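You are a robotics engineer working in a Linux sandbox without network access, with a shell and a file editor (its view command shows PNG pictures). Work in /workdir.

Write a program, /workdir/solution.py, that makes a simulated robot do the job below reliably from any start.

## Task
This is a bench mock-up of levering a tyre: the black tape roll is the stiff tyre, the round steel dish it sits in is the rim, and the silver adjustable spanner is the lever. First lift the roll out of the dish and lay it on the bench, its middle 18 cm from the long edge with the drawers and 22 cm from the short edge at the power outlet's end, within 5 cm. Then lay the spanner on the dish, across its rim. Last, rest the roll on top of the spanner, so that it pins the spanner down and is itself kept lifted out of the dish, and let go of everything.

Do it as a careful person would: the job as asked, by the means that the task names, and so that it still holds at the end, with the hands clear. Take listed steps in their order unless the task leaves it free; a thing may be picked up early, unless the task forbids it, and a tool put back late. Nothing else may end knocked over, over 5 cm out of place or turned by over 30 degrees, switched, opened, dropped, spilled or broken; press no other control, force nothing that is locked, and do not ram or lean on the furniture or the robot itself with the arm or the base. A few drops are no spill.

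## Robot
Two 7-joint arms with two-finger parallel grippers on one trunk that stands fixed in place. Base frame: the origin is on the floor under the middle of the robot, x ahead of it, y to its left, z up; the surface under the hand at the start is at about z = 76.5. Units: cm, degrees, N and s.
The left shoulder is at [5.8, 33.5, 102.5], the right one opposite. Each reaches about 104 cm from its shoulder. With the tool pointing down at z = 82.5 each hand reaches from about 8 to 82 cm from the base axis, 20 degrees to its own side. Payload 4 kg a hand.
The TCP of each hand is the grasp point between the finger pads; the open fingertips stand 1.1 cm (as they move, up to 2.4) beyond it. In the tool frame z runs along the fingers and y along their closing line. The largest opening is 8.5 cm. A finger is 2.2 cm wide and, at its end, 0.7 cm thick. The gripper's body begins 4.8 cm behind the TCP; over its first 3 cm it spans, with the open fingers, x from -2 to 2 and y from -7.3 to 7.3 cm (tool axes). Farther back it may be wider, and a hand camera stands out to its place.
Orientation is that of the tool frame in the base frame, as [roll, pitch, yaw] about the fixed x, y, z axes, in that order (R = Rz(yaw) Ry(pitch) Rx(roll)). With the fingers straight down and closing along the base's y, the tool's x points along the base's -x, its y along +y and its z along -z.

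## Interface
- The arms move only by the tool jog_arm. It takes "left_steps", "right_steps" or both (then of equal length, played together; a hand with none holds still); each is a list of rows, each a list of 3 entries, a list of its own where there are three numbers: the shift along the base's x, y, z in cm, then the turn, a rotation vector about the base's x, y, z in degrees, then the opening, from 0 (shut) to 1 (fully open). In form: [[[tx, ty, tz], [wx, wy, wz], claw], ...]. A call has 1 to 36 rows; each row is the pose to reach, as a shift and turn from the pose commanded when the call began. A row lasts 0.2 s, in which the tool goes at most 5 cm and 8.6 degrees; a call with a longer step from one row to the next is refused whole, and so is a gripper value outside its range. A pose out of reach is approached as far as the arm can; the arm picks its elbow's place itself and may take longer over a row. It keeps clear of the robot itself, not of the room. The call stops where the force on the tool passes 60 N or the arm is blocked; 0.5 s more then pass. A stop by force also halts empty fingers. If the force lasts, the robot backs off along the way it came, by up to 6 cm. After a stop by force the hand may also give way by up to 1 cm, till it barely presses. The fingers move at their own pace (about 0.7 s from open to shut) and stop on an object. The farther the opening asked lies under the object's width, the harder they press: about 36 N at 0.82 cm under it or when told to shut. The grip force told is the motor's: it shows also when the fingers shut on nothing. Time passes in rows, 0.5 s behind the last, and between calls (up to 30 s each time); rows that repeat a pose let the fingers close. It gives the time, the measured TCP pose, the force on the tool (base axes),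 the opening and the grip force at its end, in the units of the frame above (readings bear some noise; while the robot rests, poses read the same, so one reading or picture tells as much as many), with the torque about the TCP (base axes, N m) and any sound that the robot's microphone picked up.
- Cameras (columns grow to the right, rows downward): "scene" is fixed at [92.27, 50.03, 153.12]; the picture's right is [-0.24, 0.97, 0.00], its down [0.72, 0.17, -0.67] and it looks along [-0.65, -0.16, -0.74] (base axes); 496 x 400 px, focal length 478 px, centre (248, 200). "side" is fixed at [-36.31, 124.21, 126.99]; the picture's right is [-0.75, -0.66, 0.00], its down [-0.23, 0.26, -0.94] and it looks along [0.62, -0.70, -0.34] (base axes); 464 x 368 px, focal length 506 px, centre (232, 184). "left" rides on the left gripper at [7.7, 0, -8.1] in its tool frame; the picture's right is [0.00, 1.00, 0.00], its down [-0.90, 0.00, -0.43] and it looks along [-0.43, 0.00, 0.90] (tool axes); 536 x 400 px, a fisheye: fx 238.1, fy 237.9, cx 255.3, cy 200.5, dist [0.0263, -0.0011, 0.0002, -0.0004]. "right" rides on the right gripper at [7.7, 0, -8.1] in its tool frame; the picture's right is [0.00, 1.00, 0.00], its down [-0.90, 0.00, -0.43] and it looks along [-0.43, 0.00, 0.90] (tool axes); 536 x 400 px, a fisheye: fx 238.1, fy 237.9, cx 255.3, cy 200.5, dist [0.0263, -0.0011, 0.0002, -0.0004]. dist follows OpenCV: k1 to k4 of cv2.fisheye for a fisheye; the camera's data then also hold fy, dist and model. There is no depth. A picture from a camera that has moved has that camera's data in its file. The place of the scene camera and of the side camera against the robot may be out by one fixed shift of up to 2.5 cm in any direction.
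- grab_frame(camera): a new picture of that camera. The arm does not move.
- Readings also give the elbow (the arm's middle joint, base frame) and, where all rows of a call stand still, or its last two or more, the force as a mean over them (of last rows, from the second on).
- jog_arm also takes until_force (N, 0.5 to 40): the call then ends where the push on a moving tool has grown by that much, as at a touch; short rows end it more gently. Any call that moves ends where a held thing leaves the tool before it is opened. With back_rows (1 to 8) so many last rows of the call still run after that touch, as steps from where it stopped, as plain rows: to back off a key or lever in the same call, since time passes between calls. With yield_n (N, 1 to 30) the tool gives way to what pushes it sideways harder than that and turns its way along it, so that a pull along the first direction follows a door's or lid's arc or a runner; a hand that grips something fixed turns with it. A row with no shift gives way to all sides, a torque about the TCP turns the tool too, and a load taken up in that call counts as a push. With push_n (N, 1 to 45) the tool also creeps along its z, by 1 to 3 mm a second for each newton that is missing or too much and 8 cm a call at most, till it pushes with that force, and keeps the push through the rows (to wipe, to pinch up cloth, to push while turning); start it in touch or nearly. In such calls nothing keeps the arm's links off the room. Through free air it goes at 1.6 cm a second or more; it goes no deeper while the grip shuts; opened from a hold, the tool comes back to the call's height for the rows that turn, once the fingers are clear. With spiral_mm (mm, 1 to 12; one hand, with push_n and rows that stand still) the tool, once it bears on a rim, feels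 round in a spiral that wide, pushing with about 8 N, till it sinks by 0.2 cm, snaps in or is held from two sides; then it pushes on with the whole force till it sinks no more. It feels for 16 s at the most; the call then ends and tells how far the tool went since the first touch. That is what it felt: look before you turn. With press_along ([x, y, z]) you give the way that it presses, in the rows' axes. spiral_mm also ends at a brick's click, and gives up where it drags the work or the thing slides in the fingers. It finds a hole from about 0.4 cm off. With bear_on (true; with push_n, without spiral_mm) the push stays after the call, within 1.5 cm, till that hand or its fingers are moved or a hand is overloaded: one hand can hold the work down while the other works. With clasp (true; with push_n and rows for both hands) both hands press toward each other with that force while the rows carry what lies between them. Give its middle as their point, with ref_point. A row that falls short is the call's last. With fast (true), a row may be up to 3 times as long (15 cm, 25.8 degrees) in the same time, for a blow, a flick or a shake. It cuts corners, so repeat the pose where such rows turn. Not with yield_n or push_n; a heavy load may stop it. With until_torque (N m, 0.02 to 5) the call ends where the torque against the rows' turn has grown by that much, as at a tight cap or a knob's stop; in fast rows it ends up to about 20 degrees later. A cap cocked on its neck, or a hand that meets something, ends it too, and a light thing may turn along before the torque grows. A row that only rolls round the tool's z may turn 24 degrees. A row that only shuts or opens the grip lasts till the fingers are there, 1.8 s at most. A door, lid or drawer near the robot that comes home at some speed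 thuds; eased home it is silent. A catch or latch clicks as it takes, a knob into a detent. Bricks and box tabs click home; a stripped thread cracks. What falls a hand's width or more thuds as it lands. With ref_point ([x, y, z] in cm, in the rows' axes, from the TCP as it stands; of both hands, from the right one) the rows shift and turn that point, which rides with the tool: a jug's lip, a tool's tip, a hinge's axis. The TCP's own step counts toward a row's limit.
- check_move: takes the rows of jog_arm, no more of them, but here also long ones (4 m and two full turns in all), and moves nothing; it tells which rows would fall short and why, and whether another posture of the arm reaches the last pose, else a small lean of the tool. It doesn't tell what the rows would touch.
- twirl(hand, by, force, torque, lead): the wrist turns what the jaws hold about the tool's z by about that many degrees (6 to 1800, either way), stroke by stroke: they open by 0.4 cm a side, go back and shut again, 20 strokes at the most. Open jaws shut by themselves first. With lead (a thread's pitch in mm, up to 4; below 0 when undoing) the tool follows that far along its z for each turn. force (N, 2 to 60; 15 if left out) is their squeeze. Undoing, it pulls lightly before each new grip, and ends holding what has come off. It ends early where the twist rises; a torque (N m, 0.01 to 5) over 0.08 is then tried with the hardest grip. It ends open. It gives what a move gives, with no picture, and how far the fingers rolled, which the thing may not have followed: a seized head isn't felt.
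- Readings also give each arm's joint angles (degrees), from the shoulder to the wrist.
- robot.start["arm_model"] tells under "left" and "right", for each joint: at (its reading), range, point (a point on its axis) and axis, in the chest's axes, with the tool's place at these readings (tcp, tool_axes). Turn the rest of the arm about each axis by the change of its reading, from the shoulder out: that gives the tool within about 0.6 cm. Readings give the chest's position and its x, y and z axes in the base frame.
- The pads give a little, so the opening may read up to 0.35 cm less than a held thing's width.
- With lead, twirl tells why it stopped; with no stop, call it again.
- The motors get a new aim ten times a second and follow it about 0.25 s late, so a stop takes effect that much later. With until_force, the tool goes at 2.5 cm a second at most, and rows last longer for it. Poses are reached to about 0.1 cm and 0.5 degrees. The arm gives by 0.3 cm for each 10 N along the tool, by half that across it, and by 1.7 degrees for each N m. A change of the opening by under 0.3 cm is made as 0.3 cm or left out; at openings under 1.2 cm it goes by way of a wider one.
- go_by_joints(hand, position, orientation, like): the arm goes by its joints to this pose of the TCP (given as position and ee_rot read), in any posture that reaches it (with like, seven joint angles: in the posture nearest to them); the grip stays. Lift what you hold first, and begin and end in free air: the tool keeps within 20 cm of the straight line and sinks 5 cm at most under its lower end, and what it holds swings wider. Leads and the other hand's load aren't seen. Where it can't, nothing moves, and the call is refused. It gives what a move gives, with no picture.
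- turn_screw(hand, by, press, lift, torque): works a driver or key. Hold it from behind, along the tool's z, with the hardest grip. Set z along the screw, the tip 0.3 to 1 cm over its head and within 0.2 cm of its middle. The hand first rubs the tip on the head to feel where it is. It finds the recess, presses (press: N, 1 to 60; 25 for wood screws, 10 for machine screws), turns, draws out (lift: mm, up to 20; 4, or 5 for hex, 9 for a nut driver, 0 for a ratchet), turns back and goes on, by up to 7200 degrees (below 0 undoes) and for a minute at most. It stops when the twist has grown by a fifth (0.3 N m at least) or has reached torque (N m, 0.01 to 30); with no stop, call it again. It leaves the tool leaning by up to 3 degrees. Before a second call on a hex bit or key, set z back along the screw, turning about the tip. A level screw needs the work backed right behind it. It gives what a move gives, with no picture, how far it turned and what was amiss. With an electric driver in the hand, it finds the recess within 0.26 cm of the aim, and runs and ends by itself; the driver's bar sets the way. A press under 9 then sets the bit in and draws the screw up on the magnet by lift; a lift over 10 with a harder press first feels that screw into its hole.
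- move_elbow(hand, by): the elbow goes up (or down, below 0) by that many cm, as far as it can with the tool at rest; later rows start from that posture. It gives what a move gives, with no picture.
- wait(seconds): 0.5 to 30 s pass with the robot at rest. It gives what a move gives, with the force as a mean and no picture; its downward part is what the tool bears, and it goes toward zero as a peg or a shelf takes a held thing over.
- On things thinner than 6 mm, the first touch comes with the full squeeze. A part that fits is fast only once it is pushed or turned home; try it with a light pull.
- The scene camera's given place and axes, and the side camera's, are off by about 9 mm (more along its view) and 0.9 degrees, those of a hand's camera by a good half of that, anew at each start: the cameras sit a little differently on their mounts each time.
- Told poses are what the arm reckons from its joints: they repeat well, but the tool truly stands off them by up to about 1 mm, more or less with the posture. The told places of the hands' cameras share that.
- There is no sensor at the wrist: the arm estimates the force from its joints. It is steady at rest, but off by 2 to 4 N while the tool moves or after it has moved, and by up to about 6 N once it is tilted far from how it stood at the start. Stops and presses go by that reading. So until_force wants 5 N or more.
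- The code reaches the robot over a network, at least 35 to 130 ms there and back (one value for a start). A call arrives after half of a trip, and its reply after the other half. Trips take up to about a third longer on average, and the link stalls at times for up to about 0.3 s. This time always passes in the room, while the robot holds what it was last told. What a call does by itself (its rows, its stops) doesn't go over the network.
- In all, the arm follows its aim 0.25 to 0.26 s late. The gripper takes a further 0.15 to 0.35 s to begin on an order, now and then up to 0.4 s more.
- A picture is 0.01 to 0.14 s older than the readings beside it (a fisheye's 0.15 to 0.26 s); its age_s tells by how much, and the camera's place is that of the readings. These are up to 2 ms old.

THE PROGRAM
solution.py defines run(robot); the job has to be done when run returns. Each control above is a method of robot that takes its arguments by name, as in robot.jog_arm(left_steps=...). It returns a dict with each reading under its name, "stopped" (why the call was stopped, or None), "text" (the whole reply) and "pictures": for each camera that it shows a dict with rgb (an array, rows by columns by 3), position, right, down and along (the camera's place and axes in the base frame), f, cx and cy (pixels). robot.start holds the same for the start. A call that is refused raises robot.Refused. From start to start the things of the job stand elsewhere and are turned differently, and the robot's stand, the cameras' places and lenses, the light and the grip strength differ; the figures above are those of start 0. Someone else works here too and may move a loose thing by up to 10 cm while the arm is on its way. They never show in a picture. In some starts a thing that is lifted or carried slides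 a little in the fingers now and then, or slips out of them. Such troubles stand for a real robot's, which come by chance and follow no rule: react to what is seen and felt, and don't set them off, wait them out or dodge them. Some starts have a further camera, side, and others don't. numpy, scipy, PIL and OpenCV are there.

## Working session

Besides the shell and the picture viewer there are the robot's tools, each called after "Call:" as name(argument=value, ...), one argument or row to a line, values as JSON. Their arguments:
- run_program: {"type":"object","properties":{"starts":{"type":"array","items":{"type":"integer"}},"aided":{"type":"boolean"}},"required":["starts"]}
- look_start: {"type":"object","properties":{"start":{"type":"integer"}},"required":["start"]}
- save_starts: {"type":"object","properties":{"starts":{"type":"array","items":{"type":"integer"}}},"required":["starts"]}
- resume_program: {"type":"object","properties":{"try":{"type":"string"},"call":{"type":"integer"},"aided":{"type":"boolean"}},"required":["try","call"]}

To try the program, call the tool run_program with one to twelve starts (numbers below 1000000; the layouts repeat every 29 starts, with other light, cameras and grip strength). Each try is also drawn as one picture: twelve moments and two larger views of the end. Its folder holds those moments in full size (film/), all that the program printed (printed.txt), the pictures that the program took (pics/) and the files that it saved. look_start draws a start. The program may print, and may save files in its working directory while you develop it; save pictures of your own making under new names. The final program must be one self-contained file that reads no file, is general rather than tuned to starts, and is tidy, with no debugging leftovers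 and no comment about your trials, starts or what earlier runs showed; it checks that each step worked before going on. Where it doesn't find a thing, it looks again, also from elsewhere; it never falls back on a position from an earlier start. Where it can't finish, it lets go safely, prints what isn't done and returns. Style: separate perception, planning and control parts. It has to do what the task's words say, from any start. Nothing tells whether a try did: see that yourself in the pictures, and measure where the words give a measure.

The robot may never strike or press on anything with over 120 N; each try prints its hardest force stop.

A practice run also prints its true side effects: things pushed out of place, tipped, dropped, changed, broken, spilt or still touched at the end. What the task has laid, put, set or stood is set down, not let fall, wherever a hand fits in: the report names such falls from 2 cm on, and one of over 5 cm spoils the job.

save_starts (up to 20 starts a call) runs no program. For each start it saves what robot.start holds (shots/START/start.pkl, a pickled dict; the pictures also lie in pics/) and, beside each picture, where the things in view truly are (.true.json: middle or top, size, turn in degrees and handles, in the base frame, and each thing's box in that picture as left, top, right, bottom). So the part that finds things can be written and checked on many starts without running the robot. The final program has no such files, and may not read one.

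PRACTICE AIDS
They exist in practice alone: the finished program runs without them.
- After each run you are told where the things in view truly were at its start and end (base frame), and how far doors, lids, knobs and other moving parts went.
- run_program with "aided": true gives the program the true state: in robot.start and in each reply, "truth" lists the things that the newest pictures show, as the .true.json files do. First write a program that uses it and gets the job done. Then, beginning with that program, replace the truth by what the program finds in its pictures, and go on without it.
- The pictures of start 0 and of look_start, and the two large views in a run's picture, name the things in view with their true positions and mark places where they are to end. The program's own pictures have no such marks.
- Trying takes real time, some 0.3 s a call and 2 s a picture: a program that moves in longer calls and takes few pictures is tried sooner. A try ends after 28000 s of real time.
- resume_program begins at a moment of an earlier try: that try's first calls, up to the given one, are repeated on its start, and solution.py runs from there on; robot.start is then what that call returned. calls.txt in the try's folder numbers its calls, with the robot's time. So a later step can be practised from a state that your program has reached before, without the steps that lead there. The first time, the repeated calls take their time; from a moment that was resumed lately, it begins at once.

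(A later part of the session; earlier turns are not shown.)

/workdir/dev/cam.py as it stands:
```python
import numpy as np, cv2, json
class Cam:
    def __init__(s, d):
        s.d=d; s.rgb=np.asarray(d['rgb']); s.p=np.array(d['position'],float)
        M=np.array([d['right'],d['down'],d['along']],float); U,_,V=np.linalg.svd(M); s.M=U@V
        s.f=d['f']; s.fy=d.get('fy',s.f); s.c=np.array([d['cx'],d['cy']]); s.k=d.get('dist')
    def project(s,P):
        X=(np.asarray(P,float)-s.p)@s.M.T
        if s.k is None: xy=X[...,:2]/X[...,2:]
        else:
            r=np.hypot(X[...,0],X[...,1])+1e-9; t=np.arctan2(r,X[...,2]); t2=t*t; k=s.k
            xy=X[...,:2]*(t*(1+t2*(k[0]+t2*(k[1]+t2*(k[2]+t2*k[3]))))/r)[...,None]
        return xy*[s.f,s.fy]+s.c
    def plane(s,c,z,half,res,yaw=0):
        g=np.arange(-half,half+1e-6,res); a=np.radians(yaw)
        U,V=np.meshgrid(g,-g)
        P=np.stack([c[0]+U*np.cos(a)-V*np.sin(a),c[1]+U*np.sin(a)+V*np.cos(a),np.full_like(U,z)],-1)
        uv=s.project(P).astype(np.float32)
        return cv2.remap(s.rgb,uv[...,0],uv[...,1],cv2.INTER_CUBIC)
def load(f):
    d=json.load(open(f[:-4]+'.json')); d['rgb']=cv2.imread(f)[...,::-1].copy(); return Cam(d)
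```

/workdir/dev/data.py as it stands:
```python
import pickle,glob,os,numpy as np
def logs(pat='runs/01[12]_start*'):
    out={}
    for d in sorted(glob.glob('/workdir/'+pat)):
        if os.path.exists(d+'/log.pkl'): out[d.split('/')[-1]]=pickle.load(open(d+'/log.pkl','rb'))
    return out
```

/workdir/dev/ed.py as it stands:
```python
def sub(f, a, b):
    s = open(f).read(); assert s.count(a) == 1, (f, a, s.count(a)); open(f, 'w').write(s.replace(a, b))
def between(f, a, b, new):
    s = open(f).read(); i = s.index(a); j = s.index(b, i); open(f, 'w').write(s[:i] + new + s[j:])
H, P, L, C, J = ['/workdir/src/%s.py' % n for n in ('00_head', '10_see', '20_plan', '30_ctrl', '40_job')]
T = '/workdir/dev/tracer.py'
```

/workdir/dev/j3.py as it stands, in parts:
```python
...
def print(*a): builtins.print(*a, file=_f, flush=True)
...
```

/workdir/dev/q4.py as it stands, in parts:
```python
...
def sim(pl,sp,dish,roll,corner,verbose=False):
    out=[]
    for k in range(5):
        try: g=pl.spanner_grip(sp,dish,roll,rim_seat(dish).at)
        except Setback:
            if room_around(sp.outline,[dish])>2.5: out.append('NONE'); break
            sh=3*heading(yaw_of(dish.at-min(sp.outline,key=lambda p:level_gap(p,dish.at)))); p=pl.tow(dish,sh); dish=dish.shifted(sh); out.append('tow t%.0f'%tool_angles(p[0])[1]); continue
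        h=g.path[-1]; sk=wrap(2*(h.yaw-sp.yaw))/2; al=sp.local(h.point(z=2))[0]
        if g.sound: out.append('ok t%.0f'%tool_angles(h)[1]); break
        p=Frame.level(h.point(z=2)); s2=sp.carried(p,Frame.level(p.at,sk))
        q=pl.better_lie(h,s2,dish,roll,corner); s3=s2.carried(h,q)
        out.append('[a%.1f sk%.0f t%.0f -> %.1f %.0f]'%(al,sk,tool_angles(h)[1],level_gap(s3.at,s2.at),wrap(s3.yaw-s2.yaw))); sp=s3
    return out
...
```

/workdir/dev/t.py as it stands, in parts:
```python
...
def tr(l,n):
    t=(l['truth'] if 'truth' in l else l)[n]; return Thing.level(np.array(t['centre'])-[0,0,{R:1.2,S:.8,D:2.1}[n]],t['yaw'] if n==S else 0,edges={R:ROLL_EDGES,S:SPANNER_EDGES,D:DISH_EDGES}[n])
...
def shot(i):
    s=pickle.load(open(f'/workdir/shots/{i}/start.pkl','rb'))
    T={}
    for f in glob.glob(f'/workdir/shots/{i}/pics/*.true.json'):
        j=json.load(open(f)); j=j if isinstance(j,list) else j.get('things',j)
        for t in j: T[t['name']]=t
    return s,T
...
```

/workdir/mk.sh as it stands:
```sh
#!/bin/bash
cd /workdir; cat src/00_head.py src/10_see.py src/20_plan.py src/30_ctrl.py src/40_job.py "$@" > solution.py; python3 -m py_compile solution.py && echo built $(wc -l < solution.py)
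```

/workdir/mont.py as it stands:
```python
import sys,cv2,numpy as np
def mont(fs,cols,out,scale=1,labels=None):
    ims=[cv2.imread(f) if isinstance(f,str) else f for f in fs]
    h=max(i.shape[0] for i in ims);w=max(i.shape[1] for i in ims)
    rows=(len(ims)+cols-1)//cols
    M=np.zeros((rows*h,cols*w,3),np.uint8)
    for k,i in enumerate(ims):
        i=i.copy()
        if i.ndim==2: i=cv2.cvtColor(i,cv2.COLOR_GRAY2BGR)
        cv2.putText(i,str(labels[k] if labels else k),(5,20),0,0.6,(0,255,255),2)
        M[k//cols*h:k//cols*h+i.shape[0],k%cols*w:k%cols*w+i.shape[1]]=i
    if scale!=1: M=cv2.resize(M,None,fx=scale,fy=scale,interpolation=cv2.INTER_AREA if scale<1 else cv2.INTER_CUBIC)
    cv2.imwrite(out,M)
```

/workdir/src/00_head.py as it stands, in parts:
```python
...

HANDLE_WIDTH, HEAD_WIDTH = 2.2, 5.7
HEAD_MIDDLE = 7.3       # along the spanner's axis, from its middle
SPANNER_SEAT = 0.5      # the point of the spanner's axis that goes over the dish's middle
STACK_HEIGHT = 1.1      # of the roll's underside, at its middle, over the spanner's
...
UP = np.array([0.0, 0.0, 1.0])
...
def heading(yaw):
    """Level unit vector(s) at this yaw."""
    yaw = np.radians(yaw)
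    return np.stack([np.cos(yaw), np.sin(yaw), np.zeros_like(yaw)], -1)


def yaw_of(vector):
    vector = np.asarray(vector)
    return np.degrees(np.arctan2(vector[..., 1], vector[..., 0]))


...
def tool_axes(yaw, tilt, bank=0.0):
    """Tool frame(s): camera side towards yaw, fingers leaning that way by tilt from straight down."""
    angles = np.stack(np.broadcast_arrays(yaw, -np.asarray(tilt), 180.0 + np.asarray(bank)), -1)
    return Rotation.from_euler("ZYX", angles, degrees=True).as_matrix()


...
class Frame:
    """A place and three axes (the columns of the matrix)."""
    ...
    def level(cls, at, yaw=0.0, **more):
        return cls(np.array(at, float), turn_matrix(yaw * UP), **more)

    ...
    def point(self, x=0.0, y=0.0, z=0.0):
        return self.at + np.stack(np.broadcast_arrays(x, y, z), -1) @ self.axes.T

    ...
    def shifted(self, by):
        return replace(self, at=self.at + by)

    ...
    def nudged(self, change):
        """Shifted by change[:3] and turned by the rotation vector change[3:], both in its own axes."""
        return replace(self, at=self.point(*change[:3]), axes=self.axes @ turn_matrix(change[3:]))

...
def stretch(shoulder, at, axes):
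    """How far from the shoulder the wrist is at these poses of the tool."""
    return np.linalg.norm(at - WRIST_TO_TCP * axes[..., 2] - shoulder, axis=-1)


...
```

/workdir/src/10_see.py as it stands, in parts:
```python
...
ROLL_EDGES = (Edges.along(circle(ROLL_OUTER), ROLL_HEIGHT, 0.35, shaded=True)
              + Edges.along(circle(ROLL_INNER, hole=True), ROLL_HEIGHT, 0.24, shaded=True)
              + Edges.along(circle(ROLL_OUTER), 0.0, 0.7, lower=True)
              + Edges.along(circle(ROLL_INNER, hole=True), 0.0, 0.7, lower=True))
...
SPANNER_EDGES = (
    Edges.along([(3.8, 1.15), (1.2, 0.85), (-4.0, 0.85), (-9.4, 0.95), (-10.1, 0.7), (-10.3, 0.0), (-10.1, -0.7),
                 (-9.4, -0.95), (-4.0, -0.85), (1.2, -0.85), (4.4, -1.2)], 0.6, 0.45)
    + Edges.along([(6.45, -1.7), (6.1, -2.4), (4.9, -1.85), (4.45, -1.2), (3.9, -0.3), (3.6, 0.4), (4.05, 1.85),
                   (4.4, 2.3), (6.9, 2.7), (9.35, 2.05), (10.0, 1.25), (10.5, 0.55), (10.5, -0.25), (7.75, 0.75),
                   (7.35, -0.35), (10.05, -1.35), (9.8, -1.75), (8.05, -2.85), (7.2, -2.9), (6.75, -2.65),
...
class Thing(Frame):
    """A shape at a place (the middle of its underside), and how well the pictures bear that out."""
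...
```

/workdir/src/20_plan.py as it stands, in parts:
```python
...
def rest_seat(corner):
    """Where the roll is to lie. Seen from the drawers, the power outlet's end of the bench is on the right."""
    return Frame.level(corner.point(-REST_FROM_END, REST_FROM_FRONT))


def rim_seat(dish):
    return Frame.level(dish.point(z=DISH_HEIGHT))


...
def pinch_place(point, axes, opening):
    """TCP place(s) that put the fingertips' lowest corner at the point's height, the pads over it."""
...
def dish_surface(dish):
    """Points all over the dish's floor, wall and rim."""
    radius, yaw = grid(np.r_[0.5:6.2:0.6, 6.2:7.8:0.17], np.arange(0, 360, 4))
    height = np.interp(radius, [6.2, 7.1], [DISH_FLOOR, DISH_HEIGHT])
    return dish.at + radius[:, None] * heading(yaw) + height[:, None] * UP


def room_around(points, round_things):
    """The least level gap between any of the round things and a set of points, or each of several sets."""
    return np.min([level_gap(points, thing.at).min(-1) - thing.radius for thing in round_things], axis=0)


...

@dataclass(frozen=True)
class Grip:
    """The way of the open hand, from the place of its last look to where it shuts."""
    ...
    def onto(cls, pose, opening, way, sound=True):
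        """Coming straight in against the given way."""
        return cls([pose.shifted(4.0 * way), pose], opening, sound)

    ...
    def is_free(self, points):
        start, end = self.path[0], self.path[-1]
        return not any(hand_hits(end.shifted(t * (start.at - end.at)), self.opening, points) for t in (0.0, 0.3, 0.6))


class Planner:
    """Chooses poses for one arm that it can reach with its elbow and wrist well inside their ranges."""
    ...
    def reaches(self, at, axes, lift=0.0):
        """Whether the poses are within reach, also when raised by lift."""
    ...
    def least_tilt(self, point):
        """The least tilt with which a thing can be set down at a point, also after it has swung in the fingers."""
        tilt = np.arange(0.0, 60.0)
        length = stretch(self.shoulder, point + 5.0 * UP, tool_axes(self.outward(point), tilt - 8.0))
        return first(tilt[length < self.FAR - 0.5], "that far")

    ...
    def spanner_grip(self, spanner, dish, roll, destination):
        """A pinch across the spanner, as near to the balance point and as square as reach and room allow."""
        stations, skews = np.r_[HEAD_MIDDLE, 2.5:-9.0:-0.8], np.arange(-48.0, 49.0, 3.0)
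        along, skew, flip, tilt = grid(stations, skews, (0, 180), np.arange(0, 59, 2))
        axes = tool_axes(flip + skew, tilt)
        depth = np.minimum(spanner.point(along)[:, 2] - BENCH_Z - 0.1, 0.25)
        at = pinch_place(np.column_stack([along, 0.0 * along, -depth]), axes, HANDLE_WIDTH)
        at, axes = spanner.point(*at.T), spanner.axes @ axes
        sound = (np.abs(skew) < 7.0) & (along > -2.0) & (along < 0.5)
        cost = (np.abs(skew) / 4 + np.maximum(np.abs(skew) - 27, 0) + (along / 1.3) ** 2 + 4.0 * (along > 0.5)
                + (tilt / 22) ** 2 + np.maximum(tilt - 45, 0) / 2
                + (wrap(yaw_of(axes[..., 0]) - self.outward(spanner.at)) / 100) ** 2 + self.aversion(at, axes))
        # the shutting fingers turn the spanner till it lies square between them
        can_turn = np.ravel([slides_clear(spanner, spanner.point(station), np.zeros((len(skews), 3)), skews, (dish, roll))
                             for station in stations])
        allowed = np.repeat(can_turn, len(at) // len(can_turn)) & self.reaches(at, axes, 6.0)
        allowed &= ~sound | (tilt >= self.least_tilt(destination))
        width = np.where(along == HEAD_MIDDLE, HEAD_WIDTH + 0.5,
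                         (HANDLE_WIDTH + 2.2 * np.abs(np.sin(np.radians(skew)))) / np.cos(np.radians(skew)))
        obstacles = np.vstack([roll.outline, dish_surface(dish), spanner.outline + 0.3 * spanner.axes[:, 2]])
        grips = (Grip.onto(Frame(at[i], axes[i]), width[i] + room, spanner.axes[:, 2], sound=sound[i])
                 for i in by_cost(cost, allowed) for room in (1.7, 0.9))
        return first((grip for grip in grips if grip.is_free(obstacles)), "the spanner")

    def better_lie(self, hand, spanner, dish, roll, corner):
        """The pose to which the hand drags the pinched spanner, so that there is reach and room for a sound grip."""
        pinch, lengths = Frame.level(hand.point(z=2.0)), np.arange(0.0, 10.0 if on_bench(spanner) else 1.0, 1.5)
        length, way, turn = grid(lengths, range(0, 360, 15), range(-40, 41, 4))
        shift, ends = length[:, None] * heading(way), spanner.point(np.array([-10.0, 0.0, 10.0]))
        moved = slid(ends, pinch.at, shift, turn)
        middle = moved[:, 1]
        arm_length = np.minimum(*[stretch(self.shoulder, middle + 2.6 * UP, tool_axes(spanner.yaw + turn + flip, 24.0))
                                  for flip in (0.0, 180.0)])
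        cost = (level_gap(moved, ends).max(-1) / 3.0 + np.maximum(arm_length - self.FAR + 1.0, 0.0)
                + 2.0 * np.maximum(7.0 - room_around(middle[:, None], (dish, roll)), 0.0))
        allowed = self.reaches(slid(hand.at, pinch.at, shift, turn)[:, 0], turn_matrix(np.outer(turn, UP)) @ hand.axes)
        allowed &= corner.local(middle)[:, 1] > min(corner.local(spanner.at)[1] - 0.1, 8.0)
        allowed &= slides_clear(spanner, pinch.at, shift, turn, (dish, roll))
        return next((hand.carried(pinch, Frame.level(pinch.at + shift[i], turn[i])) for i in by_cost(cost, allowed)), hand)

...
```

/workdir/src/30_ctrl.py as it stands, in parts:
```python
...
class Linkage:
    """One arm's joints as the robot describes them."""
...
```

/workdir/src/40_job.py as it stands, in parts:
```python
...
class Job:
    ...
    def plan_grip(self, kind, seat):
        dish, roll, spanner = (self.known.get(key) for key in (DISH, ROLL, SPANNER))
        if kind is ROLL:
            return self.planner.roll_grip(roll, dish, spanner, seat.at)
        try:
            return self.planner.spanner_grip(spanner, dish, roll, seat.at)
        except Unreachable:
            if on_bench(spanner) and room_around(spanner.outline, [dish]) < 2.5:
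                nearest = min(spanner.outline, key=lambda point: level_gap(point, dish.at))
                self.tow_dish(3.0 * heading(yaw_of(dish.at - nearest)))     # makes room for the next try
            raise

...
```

```bash
cd /workdir && cat dev/e_bal.py; for r in 025 026 027 028; do echo == $r; cat runs/${r}_start8/printed.txt | cut -c1-200 | head -40; done; cat dev/t.py
```

```text
np.set_printoptions(precision=2, suppress=True, linewidth=200)
def run(robot):
    arm = Arm(robot, "left"); pl = Planner(arm.shoulder); f = open('trace.txt', 'w')
    last = [[t for t in robot.start['truth'] if t['name'] == 'adjustable spanner'][0]]
    def truth():
        r = robot.grab_frame(camera="left")
        last.extend(t for t in r['truth'] if t['name'] == 'adjustable spanner'); return last[-1]
    def state(t):
        c, h = np.array(t['centre']), np.array(t['handles'][0])
        return "%3d(%+.1f)" % (t['tilt'], h[2] - c[2])
    def grip(along, tilt):
        t = last[-1]
        sp = Thing.level(at_height(t['centre'], BENCH_Z), t['yaw'], edges=SPANNER_EDGES)
        flip = 0 if abs(wrap(sp.yaw - pl.outward(sp.at))) < 90 else 180
        axes = tool_axes(flip, tilt)
        g = Frame(sp.point(*pinch_place(np.array([along, 0, 0.1]), axes, HANDLE_WIDTH)), sp.axes @ axes)
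        arm.set_opening(4.4); arm.travel(g.raised(4)); arm.move(g, 0.5); arm.set_opening(0)
        return sp, g, flip
    def lay(yaw):
        for _ in range(4):
            t = last[-1]
            if abs(wrap(t['yaw'] - yaw)) < 20 and level_gap(np.array(t['centre']), np.array([70.5, 19.5, 0])) < 4: return
            sp, g, flip = grip(1.0, 0)
            turn = np.clip(wrap(yaw - sp.yaw), -105 - g.yaw, 105 - g.yaw)
            d = g.carried(sp, Frame.level([70.5, 19.5, BENCH_Z], sp.yaw + turn))
            try: arm.move(g.raised(1.5), .5); arm.move(d.raised(1.5), 1.5); arm.move(d, .3)
            except Setback: pass
            arm.set_opening(4.4); arm.rise_to(84); truth()
    for yaw, cases in ((170, [(0, 1.1), (12, 1.1), (18, 1.1), (24, 1.1), (34, 1.1), (44, 1.1), (34, 0.6), (44, 0.6), (34, 1.6), (44, 1.6), (12, 0.6)]),
                       (-10, [(0, .9), (4, .9), (8, .9), (8, .5), (8, 1.3), (24, 0), (24, .4), (24, .7), (32, 0), (32, .4), (32, .7), (42, 0), (42, .4), (16, .1), (20, .4)])):
        for tilt, along in cases:
            if last[-1]['centre'][2] < 70: return
            try:
                lay(yaw); sp, g, flip = grip(along, tilt)
                w = arm.opening; out = ''
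                try:
                    up = g.raised(5.5); arm.move(up, 0.8); out += state(truth())
                    arm._jog([up.raised(x) for x in (4, 0, 4, 0, 4, 0, 0, 0)]); out += ' ' + state(truth())
                    up = arm.pose
                    if last[-1]['tilt'] > 8: arm.move(g, 0.3, touch=8); raise Setback('swung')
                    arm._jog([up.raised(x) for x in (10, 10, 2, 2, 12, 12, 2, 2, 12, 12, 2, 2, 0, 0, 0)], fast=True); t3 = truth(); out += ' ' + state(t3)
                    out += ' slide %s w %.2f' % (sp.local(np.array(t3['centre'])) - [0, 0, 6.3], arm.opening)
                    arm.move(g, 0.3, touch=8)
                except Setback as e: out += ' ' + str(e)
                print('flip', flip, 'tilt', tilt, 'along', along, 'w %.2f F %.0f' % (w, arm.reading['left_grasp_force']), out, file=f, flush=True)
                arm.set_opening(4.4); arm.rise_to(g.at[2] + 4); truth()
            except Setback as e: print(tilt, along, e, file=f, flush=True)
== 025
== 026
== 027
== 028
import sys,time,json,pickle,glob; sys.path[:0]=['/workdir','/workdir/dev']
from mont import mont
from data import logs
for f in sorted(glob.glob('/workdir/src/[0-4]*.py')): exec(compile(open(f).read(),f,'exec'))
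log=lambda *a:None
np.set_printoptions(precision=2,suppress=True,linewidth=160)
R,S,D,B='gaffer tape roll','adjustable spanner','steel parts dish','workbench front'
def tr(l,n):
    t=(l['truth'] if 'truth' in l else l)[n]; return Thing.level(np.array(t['centre'])-[0,0,{R:1.2,S:.8,D:2.1}[n]],t['yaw'] if n==S else 0,edges={R:ROLL_EDGES,S:SPANNER_EDGES,D:DISH_EDGES}[n])
def view(l,mount=None):
    v=View(l['pic']); v.rgb=l['pic']['rgb']
    if 'dist' in l['pic']:
        if mount is not None: v.camera.remount(mount)
        v=v.without(*[Frame(*l['pose']).point(*h.T) for h in hand_hulls(l['opening'])])
    return v
def draw(v,items,z=2,crop=None,gain=None):
    im=v.rgb[...,::-1].copy(); im=cv2.convertScaleAbs(im,alpha=gain or 100/np.median(v.grey[v.clear>0]))
    im=cv2.resize(im,None,fx=z,fy=z,interpolation=cv2.INTER_CUBIC)
    c=None
    for p in items:
        if not v.shows(p.outline).mean()>.1: continue
        t=Trace(v,p); s=t.matches(1.0)[1]
        for q,w in zip(t.pixels,s): cv2.circle(im,tuple(np.rint((q+.5)*z-.5).astype(int)),1,(0,255,0) if w>.4 else (0,0,255),-1)
        if c is None: c=(t.pixels.min(0)+t.pixels.max(0))/2*z
    if crop and c is not None:
        x,y=np.clip(c-crop/2,0,np.array(im.shape[1::-1])-crop).astype(int); im=im[y:y+crop,x:x+crop]
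    return im
def shot(i):
    s=pickle.load(open(f'/workdir/shots/{i}/start.pkl','rb'))
    T={}
    for f in glob.glob(f'/workdir/shots/{i}/pics/*.true.json'):
        j=json.load(open(f)); j=j if isinstance(j,list) else j.get('things',j)
        for t in j: T[t['name']]=t
    return s,T
def plot(x,ys,marks=(),w=600,h=300,ymax=None,ymin=0):
    im=np.full((h,w,3),255,np.uint8); ymax=ymax or max(np.max(y) for y in ys)*1.05
    X=lambda x:((np.asarray(x)-x0)/(x1-x0)*w).astype(int); x0,x1=x[0],x[-1]
    for m in marks: cv2.line(im,(int(X(m)),0),(int(X(m)),h),(160,160,160),1)
    for y,c in zip(ys,[(0,0,255),(0,160,0),(255,0,0),(0,0,0),(255,0,255)]):
        cv2.polylines(im,[np.stack([X(x),(h-(y-ymin)/(ymax-ymin)*h).astype(int)],1).astype(np.int32)],False,c,1)
    cv2.rectangle(im,(0,0),(w-1,h-1),(0,0,0)); return im
```

```bash
cd /workdir && for r in 025 026 027 028; do echo == $r; cat runs/${r}_start8/trace.txt | cut -c1-140 | head -50; done
```

```text
== 025
flip 180 tilt 10 along 0.1 w 2.12 F 20   3(-0.1)  29(+1.6)  29(+1.6) slide [-0.06  0.08 -0.8 ] w 2.12
flip 180 tilt 10 along 0.9 w 2.29 F 20   0(-0.2)   0(-0.2)   0(-0.2) slide [-0.08 -0.06 -0.  ] w 2.29
flip 180 tilt 10 along 1.7 w 2.48 F 20   0(-0.2)   0(-0.2)   0(-0.2) slide [0.  0.  0.1] w 2.48
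flip 180 tilt 10 along 2.5 w 2.73 F 20  23(-1.7)  24(-1.7)  23(-1.6) slide [ 0.64  0.   -1.5 ] w 2.65
flip 180 tilt 0 along 0.1 w 2.08 F 20   0(-0.2)   0(-0.2)   0(-0.3) slide [ 0.  0. -0.] w 2.08
flip 180 tilt 0 along 0.9 w 2.31 F 20   0(-0.2)   1(-0.3)   0(-0.3) slide [ 0.06 -0.08  0.1 ] w 2.31
flip 180 tilt 0 along 1.7 w 2.52 F 20   1(-0.2)   0(-0.2)   0(-0.2) slide [ 0.  0. -0.] w 2.52
flip 180 tilt 0 along 2.5 w 2.75 F 19  23(-1.7)  23(-1.7)  23(-1.6) slide [ 0.56 -0.05 -1.5 ] w 2.69
flip 180 tilt -10 along 0.1 w 2.12 F 20   0(-0.3)   0(-0.2)   0(-0.2) slide [ 0.   0.  -0.2] w 2.12
flip 180 tilt -10 along 0.9 w 2.31 F 20   0(-0.2)   0(-0.2)   0(-0.3) slide [ 0.07 -0.08 -0.  ] w 2.31
flip 180 tilt -10 along 1.7 w 2.56 F 19   0(-0.2)   0(-0.3)  22(-1.7) slide [ 0.14 -0.01 -1.1 ] w 2.56
flip 180 tilt -10 along 2.5 w 2.79 F 20  23(-1.7)  24(-1.7)  23(-1.7) slide [ 0.64  0.03 -1.5 ] w 2.73
flip 180 tilt 24 along 0.1 w 2.08 F 20   0(-0.3)   0(-0.3)   0(-0.3) slide [-0.07  0.07  0.1 ] w 2.08
flip 180 tilt 24 along 0.9 w 2.25 F 20   0(-0.2)   1(-0.3)   0(-0.2) slide [ 0.  0. -0.] w 2.25
flip 180 tilt 24 along 1.7 w 2.44 F 20   0(-0.2)   0(-0.3)   0(-0.2) slide [-0.07 -0.07 -0.1 ] w 2.44
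flip 180 tilt 24 along 2.5 w 2.69 F 16  24(-1.7)  23(-1.7)  23(-1.6) slide [ 0.73  0.23 -1.6 ] w 2.48 the arm stopped in row 13 (left hand):
flip 180 tilt -24 along 0.1 w 2.08 F 20   0(-0.2)   0(-0.3)   0(-0.3) slide [0.14 0.   0.1 ] w 2.08
flip 180 tilt -24 along 0.9 w 2.25 F 20   3(-0.1)   3(-0.1)   3(+0.0) slide [ 0.14 -0.   -0.4 ] w 2.08
flip 180 tilt -24 along 1.7 w 2.52 F 20   1(-0.2)   1(-0.3)   1(-0.2) slide [ 0.14  0.   -0.7 ] w 2.08
flip 180 tilt -24 along 2.5 w 2.65 F 16  the arm stopped in row 4 (left hand): the held thing left the tool
== 026
flip 180 tilt 10 along -0.3 w 2.12 F 20  28(+1.6)  28(+1.6)  28(+1.5) slide [-0.14  0.01 -0.8 ] w 2.12
flip 180 tilt 10 along -1.3 w 2.12 F 20  26(+1.4)  26(+1.5)  26(+1.4) slide [-0.14  0.01 -1.2 ] w 2.12
flip 180 tilt 10 along -2.6 w 2.16 F 20  23(+1.3)  23(+1.3)  23(+1.2) slide [-0.14  0.01 -1.6 ] w 2.16
flip 180 tilt 10 along -4.2 w 2.21 F 20  21(+1.1)  21(+1.1)  21(+1.2) slide [-0.28  0.03 -2.  ] w 2.21
flip 180 tilt 0 along -0.3 w 2.12 F 20   1(-0.1)   1(-0.1)   2(-0.2) slide [-0.14  0.01 -0.  ] w 2.12
flip 180 tilt 0 along -1.3 w 2.12 F 20  25(+1.4)  26(+1.4)  25(+1.4) slide [-0.16 -0.13 -1.3 ] w 2.12
flip 180 tilt 0 along -2.6 w 2.16 F 20  24(+1.3)  24(+1.3)  23(+1.3) slide [-0.16 -0.13 -1.6 ] w 2.16
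flip 180 tilt 0 along -4.2 w 2.21 F 19  21(+1.1)  21(+1.1)  21(+1.1) slide [-0.14  0.01 -2.  ] w 2.21
flip 180 tilt -10 along -0.3 w 2.12 F 20  23(+1.3)  23(+1.2)  24(+1.4) slide [ 0.   0.  -0.6] w 2.08
flip 180 tilt -10 along -1.3 w 2.12 F 20  26(+1.4)  26(+1.4)  26(+1.4) slide [ 0.   0.  -1.2] w 2.12
flip 180 tilt -10 along -2.6 w 2.16 F 20  24(+1.2)  24(+1.3)  24(+1.2) slide [-0.08 -0.06 -1.5 ] w 2.16
flip 180 tilt -10 along -4.2 w 2.16 F 20  21(+1.1)  21(+1.2)  21(+1.2) slide [-0.22 -0.05 -2.  ] w 2.16
flip 180 tilt 24 along -0.3 w 2.08 F 20   0(-0.2)   1(-0.2)   1(-0.2) slide [-0.08 -0.06  0.1 ] w 2.08
flip 180 tilt 24 along -1.3 w 2.12 F 16   3(+0.0)   5(+0.1)   0(-0.3) slide [-4.12 -0.63 -5.5 ] w 0.00
flip 180 tilt 24 along -2.6 w 2.16 F 20  24(+1.3)  24(+1.3)  24(+1.3) slide [-0.36  0.   -1.3 ] w 2.16
flip 180 tilt 24 along -4.2 w 2.16 F 15  22(+1.2)  22(+1.2)   0(-0.3) slide [-1.51 -0.62 -5.5 ] w 0.00
flip 180 tilt -24 along -0.3 w 2.08 F 20   2(-0.1)   2(-0.1)   3(+0.0) slide [0.  0.  0.1] w 2.08
flip 180 tilt -24 along -1.3 w 2.12 F 20  25(+1.3)  27(+1.6)  27(+1.5) slide [-0.09 -0.05 -1.  ] w 2.12
flip 180 tilt -24 along -2.6 w 2.16 F 20  24(+1.3)  24(+1.3)  24(+1.3) slide [-0.17 -0.1  -1.4 ] w 2.16
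flip 180 tilt -24 along -4.2 w 2.16 F 20  22(+1.2) the arm fell short of its aim
42 -0.3 the arm fell short of its aim
flip 180 tilt 42 along -1.3 w 2.12 F 15  26(+1.5)  28(+1.6)   0(-0.3) slide [-1.99 -1.52 -5.5 ] w 0.00
flip 180 tilt 42 along -2.6 w 2.16 F 16  25(+1.4)  25(+1.3)   0(-0.3) slide [-3.41  1.1  -5.5 ] w 0.00
flip 180 tilt 42 along -4.2 w 2.16 F 20  22(+1.1)  22(+1.2)  22(+1.2) slide [-0.28  0.   -1.8 ] w 2.16
== 027
flip 0 tilt 12 along 1.2 w 2.48 F 20   3(-0.4)   4(-0.5)   7(-0.7) slide [ 0.11 -0.09 -0.3 ] w 2.48
flip 0 tilt 15 along 1.2 w 2.48 F 16  the arm stopped in row 3 (left hand): the held thing left the tool
flip 0 tilt 18 along 1.2 w 1.91 F 16  the arm stopped in row 4 (left hand): the held thing left the tool
flip 0 tilt 24 along 1.2 w 2.21 F 20   3(-0.4)   2(-0.2)   3(-0.1) slide [ 0.2  0.  -0.4] w 2.08
flip 0 tilt 30 along 1.2 w 2.29 F 20   9(-0.7)   9(-0.6)   9(-0.5) slide [ 0.   0.  -0.5] w 2.12
flip 0 tilt 36 along 1.2 w 2.25 F 20   4(-0.4)   4(-0.4)   7(-0.6) slide [ 0.   0.  -0.3] w 2.25
flip 0 tilt 42 along 1.2 w 2.25 F 19   4(-0.5)   4(-0.4)   5(-0.5) slide [ 0.01  0.1  -0.3 ] w 2.25
flip 0 tilt 48 along 1.2 w 2.21 F 20   4(-0.4)   4(-0.5)   4(-0.5) slide [ 0.   0.  -0.2] w 2.21
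flip 0 tilt 42 along 0.7 w 2.08 F 19   4(-0.5)   2(-0.3)   1(-0.3) slide [ 0.1  -0.01 -0.1 ] w 2.08
flip 0 tilt 42 along 1.7 w 2.39 F 15   4(-0.4) 106(-2.6)  91(-0.5) slide [ 21.55   4.18 -80.6 ] w 0.00
42 2.2 the arm fell short of its aim
16 0.15 the arm fell short of its aim
24 0.15 the arm fell short of its aim
32 0.15 the arm fell short of its aim
42 0.15 the arm fell short of its aim
0 1.2 the arm fell short of its aim
12 1.2 the arm fell short of its aim
24 1.2 the arm fell short of its aim
34 1.2 the arm fell short of its aim
44 1.2 the arm fell short of its aim
44 1.7 the arm fell short of its aim
24 0.15 the arm fell short of its aim
== 028
flip 180 tilt 0 along 1.1 w 2.31 F 20   0(-0.2)   0(-0.3)   0(-0.2) slide [ 0.12 -0.08 -0.1 ] w 2.31
flip 180 tilt 12 along 1.1 w 2.31 F 20   0(-0.2)   1(-0.2)   0(-0.2) slide [ 0.04 -0.2  -0.1 ] w 2.31
flip 180 tilt 18 along 1.1 w 2.31 F 20   0(-0.2)   1(-0.3)   1(-0.2) slide [ 0.02 -0.1  -0.1 ] w 2.31
flip 180 tilt 24 along 1.1 w 2.29 F 20   0(-0.2)   0(-0.2)   0(-0.3) slide [ 0.04 -0.2  -0.  ] w 2.29
flip 180 tilt 34 along 1.1 w 2.29 F 20   0(-0.2)   1(-0.2)   0(-0.3) slide [-0.05 -0.22 -0.1 ] w 2.29
flip 180 tilt 44 along 1.1 w 2.25 F 20   0(-0.3)   0(-0.3)   1(-0.3) slide [ 0.04 -0.19 -0.1 ] w 2.25
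flip 180 tilt 34 along 0.6 w 2.16 F 20   0(-0.2)   1(-0.2)   1(-0.2) slide [ 0.04 -0.19 -0.  ] w 2.16
flip 180 tilt 44 along 0.6 w 2.16 F 20   1(-0.2)   0(-0.2)   0(-0.2) slide [-0.05 -0.22 -0.1 ] w 2.16
flip 180 tilt 34 along 1.6 w 2.44 F 20   0(-0.3)  14(-1.1) swung
flip 180 tilt 44 along 1.6 w 2.48 F 16   0(-0.2)   0(-0.3)   0(-0.3) slide [ 0.73 -1.37 -5.5 ] w 0.00
flip 180 tilt 12 along 0.6 w 2.16 F 20   0(-0.2)   0(-0.2)   0(-0.2) slide [ 0.02 -0.1  -0.1 ] w 2.16
flip 0 tilt 0 along 0.9 w 2.35 F 20   0(-0.2)   0(-0.2)   0(-0.2) slide [-0.1  -0.02 -0.1 ] w 2.35
flip 0 tilt 4 along 0.9 w 2.31 F 19   0(-0.2)   1(-0.3)   1(-0.3) slide [ 0.02 -0.1  -0.1 ] w 2.31
flip 0 tilt 8 along 0.9 w 2.39 F 20   0(-0.2)   0(-0.2)   0(-0.2) slide [-0.1  -0.02 -0.  ] w 2.39
flip 0 tilt 8 along 0.5 w 2.25 F 19   1(-0.2)   1(-0.2)   1(-0.2) slide [ 0.   0.  -0.1] w 2.25
flip 0 tilt 8 along 1.3 w 2.48 F 20   0(-0.2)   0(-0.2)   1(-0.3) slide [ 0.02 -0.1  -0.1 ] w 2.48
flip 0 tilt 24 along 0 w 2.08 F 19   0(-0.3)   2(-0.1)   2(-0.1) slide [ 0.  0. -0.] w 2.08
flip 0 tilt 24 along 0.4 w 2.08 F 20   0(-0.2)   1(-0.2)   1(-0.1) slide [ 0.   0.  -0.1] w 2.08
flip 0 tilt 24 along 0.7 w 2.21 F 20   3(+0.0)   3(+0.0)   4(+0.0) slide [ 0.1   0.02 -0.2 ] w 2.08
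flip 0 tilt 32 along 0 w 2.08 F 20   0(-0.2)   0(-0.3)   0(-0.3) slide [ 0.  0. -0.] w 2.08
flip 0 tilt 32 along 0.4 w 2.08 F 19   0(-0.2)   0(-0.2)   0(-0.3) slide [ 0.02 -0.1  -0.  ] w 2.08
flip 0 tilt 32 along 0.7 w 2.16 F 20   0(-0.2)   0(-0.2)   1(-0.2) slide [ 0.1   0.02 -0.  ] w 2.16
flip 0 tilt 42 along 0 w 2.08 F 20   1(-0.2)   1(-0.2)   1(-0.2) slide [ 0.   0.  -0.1] w 2.08
flip 0 tilt 42 along 0.4 w 2.08 F 20   0(-0.3)   0(-0.2)   0(-0.3) slide [ 0.  0. -0.] w 2.08
flip 0 tilt 16 along 0.1 w 2.16 F 20   5(+0.1)  31(+1.7) swung
flip 0 tilt 20 along 0.4 w 2.21 F 20   0(-0.2)   1(-0.1)   2(-0.2) slide [ 0.   0.  -0.2] w 2.08
```

```bash
cd /workdir/dev && python3 - <<'EOF'
from ed import *
sub(H,'''HANDLE_WIDTH, HEAD_WIDTH = 2.2, 5.7
HEAD_MIDDLE = 7.3       # along the spanner's axis, from its middle
''','''HANDLE_WIDTH, HEAD_WIDTH = 2.3, 5.7
HEAD_MIDDLE, NECK, HANDLE_TOP = 7.3, 1.0, 0.3   # places to pinch the spanner, along its axis from its middle
''')
sub(L,'''@dataclass(frozen=True)
class Grip:''','''def balances(along, lean):
    """Whether a square pinch, with the fingers leaning so far towards the head, carries the spanner level.

    The neck widens like a wedge; fingers that lean into it squeeze it out, so they take the top of the handle.
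    """
    return (np.isclose(along, NECK) & (lean <= 8.0)) | (np.isclose(along, HANDLE_TOP) & (lean >= 26.0))


@dataclass(frozen=True)
class Grip:''')
sub(L,'np.r_[HEAD_MIDDLE, 2.5:-9.0:-0.8]','np.r_[HEAD_MIDDLE, 2.0, NECK, HANDLE_TOP:-9.0:-0.9]')
sub(L,'''        sound = (np.abs(skew) < 7.0) & (along > -2.0) & (along < 0.5)
        cost = (np.abs(skew) / 4 + np.maximum(np.abs(skew) - 27, 0) + (along / 1.3) ** 2 + 4.0 * (along > 0.5)
''','''        sound = (np.abs(skew) < 7.0) & balances(along, np.where(flip, -tilt, tilt))
        cost = (np.abs(skew) / 4 + np.maximum(np.abs(skew) - 27, 0) + ((along - HANDLE_TOP) / 1.3) ** 2 + 4.0 * ~sound
''')
EOF
time python3 q4.py 2>&1 | cut -c1-220
```

```text
0 ['ok t-0'] 0.1s
1 ['ok t26'] 0.1s
2 ['ok t26'] 0.1s
3 ['[a-0.1 sk-15 t44 -> 6.0 -16]', 'ok t20'] 0.3s
4 ['ok t28'] 0.1s
5 ['ok t22'] 0.1s
6 ['ok t8'] 0.1s
7 ['[a-0.1 sk-24 t40 -> 3.0 -16]', 'ok t20'] 0.3s
8 ['ok t12'] 0.1s
9 ['ok t-0'] 0.1s
10 ['ok t14'] 0.1s
11 ['ok t26'] 0.1s
12 ['ok t44'] 0.1s
13 ['ok t10'] 0.1s
14 ['[a0.7 sk-18 t42 -> 1.5 -16]', 'ok t26'] 0.3s
   moved [86.97  4.4  76.5 ] 57 ['tow t9', '[a0.6 sk-33 t46 -> 4.5 -24]', 'ok t26']
   near b72 y171 out-23 g-0.6 ['tow t24', '[a1.9 sk-0 t6 -> 4.5 0]', 'ok t26']
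15 ['ok t26'] 0.1s
16 ['ok t46'] 0.1s
17 ['ok t26'] 0.1s
   near b77 y178 out-19 g-0.3 ['tow t27', '[a0.1 sk-0 t12 -> 3.0 0]', 'ok t28']
   near b69 y163 out-20 g-0.6 ['tow t24', '[a1.8 sk-6 t16 -> 4.5 0]', 'ok t28']
18 ['ok t4'] 0.1s
19 ['ok t36'] 0.1s
   near b-10 y91 out-27 g0.2 ['tow t9', '[a6.9 sk15 t40 -> 7.9 36]', '[a-0.9 sk-3 t24 -> 1.5 0]', 'ok t20']
20 ['ok t-0'] 0.1s
21 ['ok t14'] 0.1s
   near b48 y143 out-19 g-1.2 ['tow t12', '[a7.3 sk0 t-0 -> 4.5 0]', 'ok t16']
22 ['ok t32'] 0.1s
   near b-13 y104 out-23 g-0.1 ['tow t3', '[a6.9 sk-0 t38 -> 8.1 28]', 'ok t20']
   near b102 y-131 out-16 g0.1 ['[a0.3 sk0 t-0 -> 1.5 0]', '[a0.3 sk0 t-0 -> 0.0 0]', '[a0.3 sk0 t-0 -> 0.0 -0]', '[a0.3 sk0 t-0 -> 0.0 -0]', '[a0.3 sk0 t-0 -> 0.0 -0]']
23 ['[a0.7 sk-15 t44 -> 7.5 -16]', 'ok t26'] 0.3s
24 ['[a0.7 sk-24 t40 -> 1.5 -16]', 'ok t26'] 0.3s
25 ['ok t26'] 0.1s
   near b79 y-160 out-15 g0.9 ['[a0.3 sk0 t2 -> 1.5 0]', '[a0.3 sk0 t2 -> 0.0 0]', '[a0.3 sk0 t2 -> 0.0 0]', '[a0.3 sk0 t2 -> 0.0 0]', '[a0.3 sk0 t2 -> 0.0 -0]']
   near b115 y-131 out-19 g-0.1 ['[a-0.6 sk0 t2 -> 4.5 0]', '[a0.3 sk0 t-0 -> 0.0 0]', '[a0.3 sk0 t-0 -> 0.0 0]', '[a0.3 sk0 t-0 -> 0.0 0]', '[a0.3 sk0 t-0 -> 0.0 0]']
26 ['ok t26'] 0.1s
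27 ['ok t4'] 0.1s
28 ['[a-0.1 sk21 t42 -> 3.0 16]', 'ok t20'] 0.3s
   near b63 y160 out-27 g-0.8 ['tow t21', '[a1.8 sk-12 t20 -> 4.5 -0]', 'ok t24']
[(('moved', 1, 'ok'), 189), (('moved', 2, 'ok'), 54), (('moved', 3, 'ok'), 1), (('near', 1, 'ok'), 31), (('near', 2, 'ok'), 191), (('near', 3, 'ok'), 6), (('near', 4, 'ok'), 1), (('near', 5, '[a'), 3)]
real	1m17.904s
user	2m12.014s
sys	0m13.390s
```

```bash
cd /workdir/dev && cat > q5.py <<'EOF'
from t import *
import q4
for i in (22,25):
    rng=np.random.default_rng(i)
    s,T=shot(i); pl=Planner(Linkage(s,'left').shoulder); dish,sp=tr(T,D),tr(T,S)
    bf=Frame.level(T[B]['top'],T[B]['yaw']); corner=Frame(bf.point(70,-13),bf.axes); roll=Thing.level(rest_seat(corner).at,edges=ROLL_EDGES)
    for k in range(10): q=sp.nudged([*(heading(rng.uniform(0,360))*rng.uniform(5,10)),0,0,rng.uniform(-15,15)])
    for k in range(8):
        b=yaw_of(sp.at-dish.at)+rng.normal(0,30); y=b+90+rng.normal(0,20)+180*rng.integers(2)
        q=Thing.level(dish.at+14*heading(b),y,edges=SPANNER_EDGES); gap=rng.uniform(-1.2,1.5)
        while room_around(q.outline,[dish])>gap: q=q.shifted(-0.1*heading(b))
        r=q4.sim(pl,q,dish,roll,corner)
        if len(r)>4:
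            q=q.shifted(3*heading(b))
            print(i,q.at,q.yaw,'least',pl.least_tilt(rim_seat(dish).at),'sh',pl.shoulder)
            obstacles = np.vstack([roll.outline, dish_surface(dish), q.outline + 0.3 * q.axes[:, 2]])
            for flip in (0,180):
                for tilt in range(0,50,6):
                    ax=tool_axes(flip,tilt); at=pinch_place(np.array([1.0 if flip or tilt<9 else .3,0,0.1]),ax,HANDLE_WIDTH); at,ax=q.point(*at),q.axes@ax
                    print('  ',flip,tilt,pl.reaches(at,ax,6.),'%.1f'%stretch(pl.shoulder,at,ax),[Grip.onto(Frame(at,ax),w,UP).is_free(obstacles) for w in (4,3.2)])
EOF
python3 q5.py
```

```text
22 [68.71 18.44 76.5 ] -131.08775994483136 least 15.0 sh [  5.7   33.46 102.47]
   0 0 True 64.7 [True, True]
   0 6 True 66.3 [True, True]
   0 12 True 68.3 [True, True]
   0 18 True 70.1 [True, True]
   0 24 False 71.8 [True, True]
   0 30 False 73.6 [True, True]
   0 36 False 75.3 [True, True]
   0 42 False 77.1 [True, True]
   0 48 False 78.8 [True, True]
   180 0 True 64.7 [True, True]
   180 6 True 63.3 [True, True]
   180 12 True 62.0 [True, True]
   180 18 True 60.8 [True, True]
   180 24 True 59.8 [True, True]
   180 30 True 58.9 [True, True]
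   180 36 True 58.3 [False, False]
   180 42 True 57.8 [False, False]
   180 48 True 57.6 [False, False]
25 [75.22 18.59 76.5 ] -159.99775803535374 least 15.0 sh [  5.74  33.47 102.49]
   0 0 False 70.6 [True, True]
   0 6 False 73.4 [True, True]
   0 12 False 76.9 [True, True]
   0 18 False 79.7 [True, True]
   0 24 False 82.4 [True, True]
   0 30 False 85.0 [True, True]
   0 36 False 87.5 [True, True]
   0 42 False 89.9 [True, True]
   0 48 False 92.1 [True, True]
   180 0 True 70.6 [True, True]
   180 6 True 67.8 [True, True]
   180 12 True 65.0 [True, True]
   180 18 True 62.3 [True, True]
   180 24 True 59.8 [True, True]
   180 30 True 57.4 [True, True]
   180 36 True 55.2 [False, True]
   180 42 True 53.2 [False, True]
   180 48 True 51.6 [False, False]
25 [66.24 15.52 76.5 ] -130.71246741556493 least 15.0 sh [  5.74  33.47 102.49]
   0 0 True 63.1 [True, True]
   0 6 True 64.5 [True, True]
   0 12 True 66.4 [True, True]
   0 18 True 67.9 [True, True]
   0 24 True 69.5 [True, True]
   0 30 False 71.2 [True, True]
   0 36 False 72.8 [True, True]
   0 42 False 74.5 [True, True]
   0 48 False 76.1 [True, True]
   180 0 True 63.1 [True, True]
   180 6 True 61.9 [True, True]
   180 12 True 60.8 [True, False]
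   180 18 True 59.8 [False, False]
   180 24 True 59.0 [False, False]
   180 30 True 58.3 [False, False]
   180 36 True 57.9 [False, False]
   180 42 True 57.7 [False, False]
   180 48 True 57.6 [False, False]
```

```bash
cd /workdir/dev && python3 - <<'EOF'
from ed import *
between(L,'def balances(','@dataclass(frozen=True)\nclass Grip','''def balances(along, lean):
    """Whether a square pinch, with the fingers leaning so far towards the head, carries the spanner level.

    The neck is next to the balance point, but it is a wedge, which fingers that lean into it squeeze out.
    The top of the handle is straight, but only well slanted pads touch enough of it.
    """
    return (np.isclose(along, NECK) & (lean <= 8.0)) | (np.isclose(along, HANDLE_TOP) & (np.abs(lean) >= 26.0))


''')
sub(L,'((along - HANDLE_TOP) / 1.3) ** 2 + 4.0 * ~sound','((along - NECK) / 1.3) ** 2 + 4.0 * ~sound')
sub(L,'np.maximum(7.0 - room_around','np.maximum(8.5 - room_around')
EOF
sed -i 's/for k in range(10):/for k in range(20):/; s/for k in range(8):/for k in range(16):/' q4.py; time python3 q4.py 2>&1 | cut -c1-220
```

```text
0 ['ok t-0'] 0.1s
1 ['ok t26'] 0.0s
   near b76 y1 out-19 g-0.8 ['tow t15', '[a-3.9 sk-15 t24 -> 6.3 4]', 'ok t26']
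2 ['ok t26'] 0.0s
   near b67 y-10 out-22 g-0.9 ['tow t9', '[a7.5 sk0 t16 -> 6.0 0]', 'ok t26']
3 ['[a0.6 sk-15 t44 -> 5.9 -20]', 'ok t20'] 0.2s
   near b-15 y-115 out-23 g0.9 ['tow t-0', 'NONE']
   near b46 y147 out-18 g-0.3 ['tow t9', '[a0.2 sk0 t10 -> 4.5 0]', 'ok t16']
4 ['ok t28'] 0.1s
5 ['ok t22'] 0.0s
6 ['ok t8'] 0.0s
7 ['[a0.6 sk-24 t40 -> 2.9 -20]', 'ok t20'] 0.3s
   near b0 y50 out-28 g0.6 ['tow t-0', '[a-4.9 sk-39 t24 -> 0.0 0]', 'ok t34']
8 ['ok t12'] 0.0s
9 ['ok t-0'] 0.0s
10 ['ok t14'] 0.0s
   near b57 y-17 out-22 g-1.2 ['tow t9', '[a7.5 sk0 t18 -> 6.0 0]', 'ok t26']
11 ['ok t26'] 0.0s
12 ['ok t44'] 0.0s
   near b47 y143 out-19 g-0.9 ['tow t12', '[a1.8 sk-12 t18 -> 6.0 0]', 'ok t18']
   near b11 y121 out-20 g0.0 ['tow t6', '[a1.8 sk24 t20 -> 4.5 0]', 'ok t22']
13 ['ok t10'] 0.0s
14 ['[a1.4 sk-18 t42 -> 1.5 -16]', 'ok t26'] 0.2s
   moved [86.97  4.4  76.5 ] 57 ['tow t9', '[a1.3 sk-33 t46 -> 4.6 -20]', 'ok t26']
   near b11 y117 out-26 g-0.9 ['tow t12', '[a7.1 sk0 t18 -> 9.3 8]', 'ok t20']
15 ['ok t26'] 0.1s
   near b60 y152 out-19 g-1.0 ['tow t6', '[a7.3 sk0 t-0 -> 6.0 0]', 'ok t16']
16 ['ok t46'] 0.0s
   near b-19 y-122 out-29 g-0.3 ['tow t6', 'NONE']
17 ['ok t26'] 0.0s
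18 ['ok t4'] 0.1s
19 ['ok t36'] 0.0s
   near b28 y-39 out-24 g0.1 ['tow t12', '[a-2.2 sk-24 t22 -> 7.5 0]', 'ok t26']
20 ['ok t-0'] 0.0s
21 ['ok t14'] 0.0s
   near b64 y158 out-19 g-0.9 ['tow t15', '[a7.3 sk0 t-0 -> 6.0 0]', 'ok t18']
22 ['ok t32'] 0.0s
   near b40 y133 out-19 g-0.7 ['tow t12', '[a1.8 sk-9 t18 -> 6.0 0]', 'ok t18']
   near b-22 y-82 out-24 g0.5 ['tow t3', '[a-8.3 sk3 t40 -> 10.9 32]', 'ok t26']
23 ['[a0.7 sk-15 t44 -> 7.5 -16]', 'ok t26'] 0.2s
   near b47 y-28 out-28 g-0.8 ['tow t12', '[a-3.9 sk-15 t24 -> 7.5 0]', 'ok t26']
   near b-66 y178 out-38 g-0.0 ['tow t9', '[a7.0 sk0 t22 -> 7.3 -24]', 'ok t20']
   near b-28 y74 out-33 g0.0 ['tow t6', 'NONE']
24 ['[a1.4 sk-24 t40 -> 1.6 -12]', 'ok t26'] 0.3s
25 ['ok t16'] 0.1s
26 ['ok t26'] 0.0s
   near b17 y115 out-23 g-1.0 ['tow t-0', '[a1.7 sk-15 t22 -> 6.1 4]', 'ok t18']
27 ['ok t4'] 0.0s
28 ['[a0.6 sk21 t42 -> 2.9 20]', 'ok t22'] 0.2s
[(('moved', 1, 'ok'), 385), (('moved', 2, 'ok'), 106), (('moved', 3, 'ok'), 1), (('near', 1, 'ok'), 54), (('near', 2, 'NO'), 3), (('near', 2, 'ok'), 391), (('near', 3, 'ok'), 16)]
real	2m17.340s
user	3m48.544s
sys	0m24.111s
```

```bash
cd /workdir/dev && python3 - <<'EOF'
from ed import *
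sub(J,'room_around(spanner.outline, [dish]) < 2.5','room_around(spanner.outline, [dish]) < 5.0')
EOF
sed -i 's/\[dish\])>2.5/[dish])>5.0/' q4.py; cd .. && ./mk.sh dev/tracer.py
```

```text
built 1355
```

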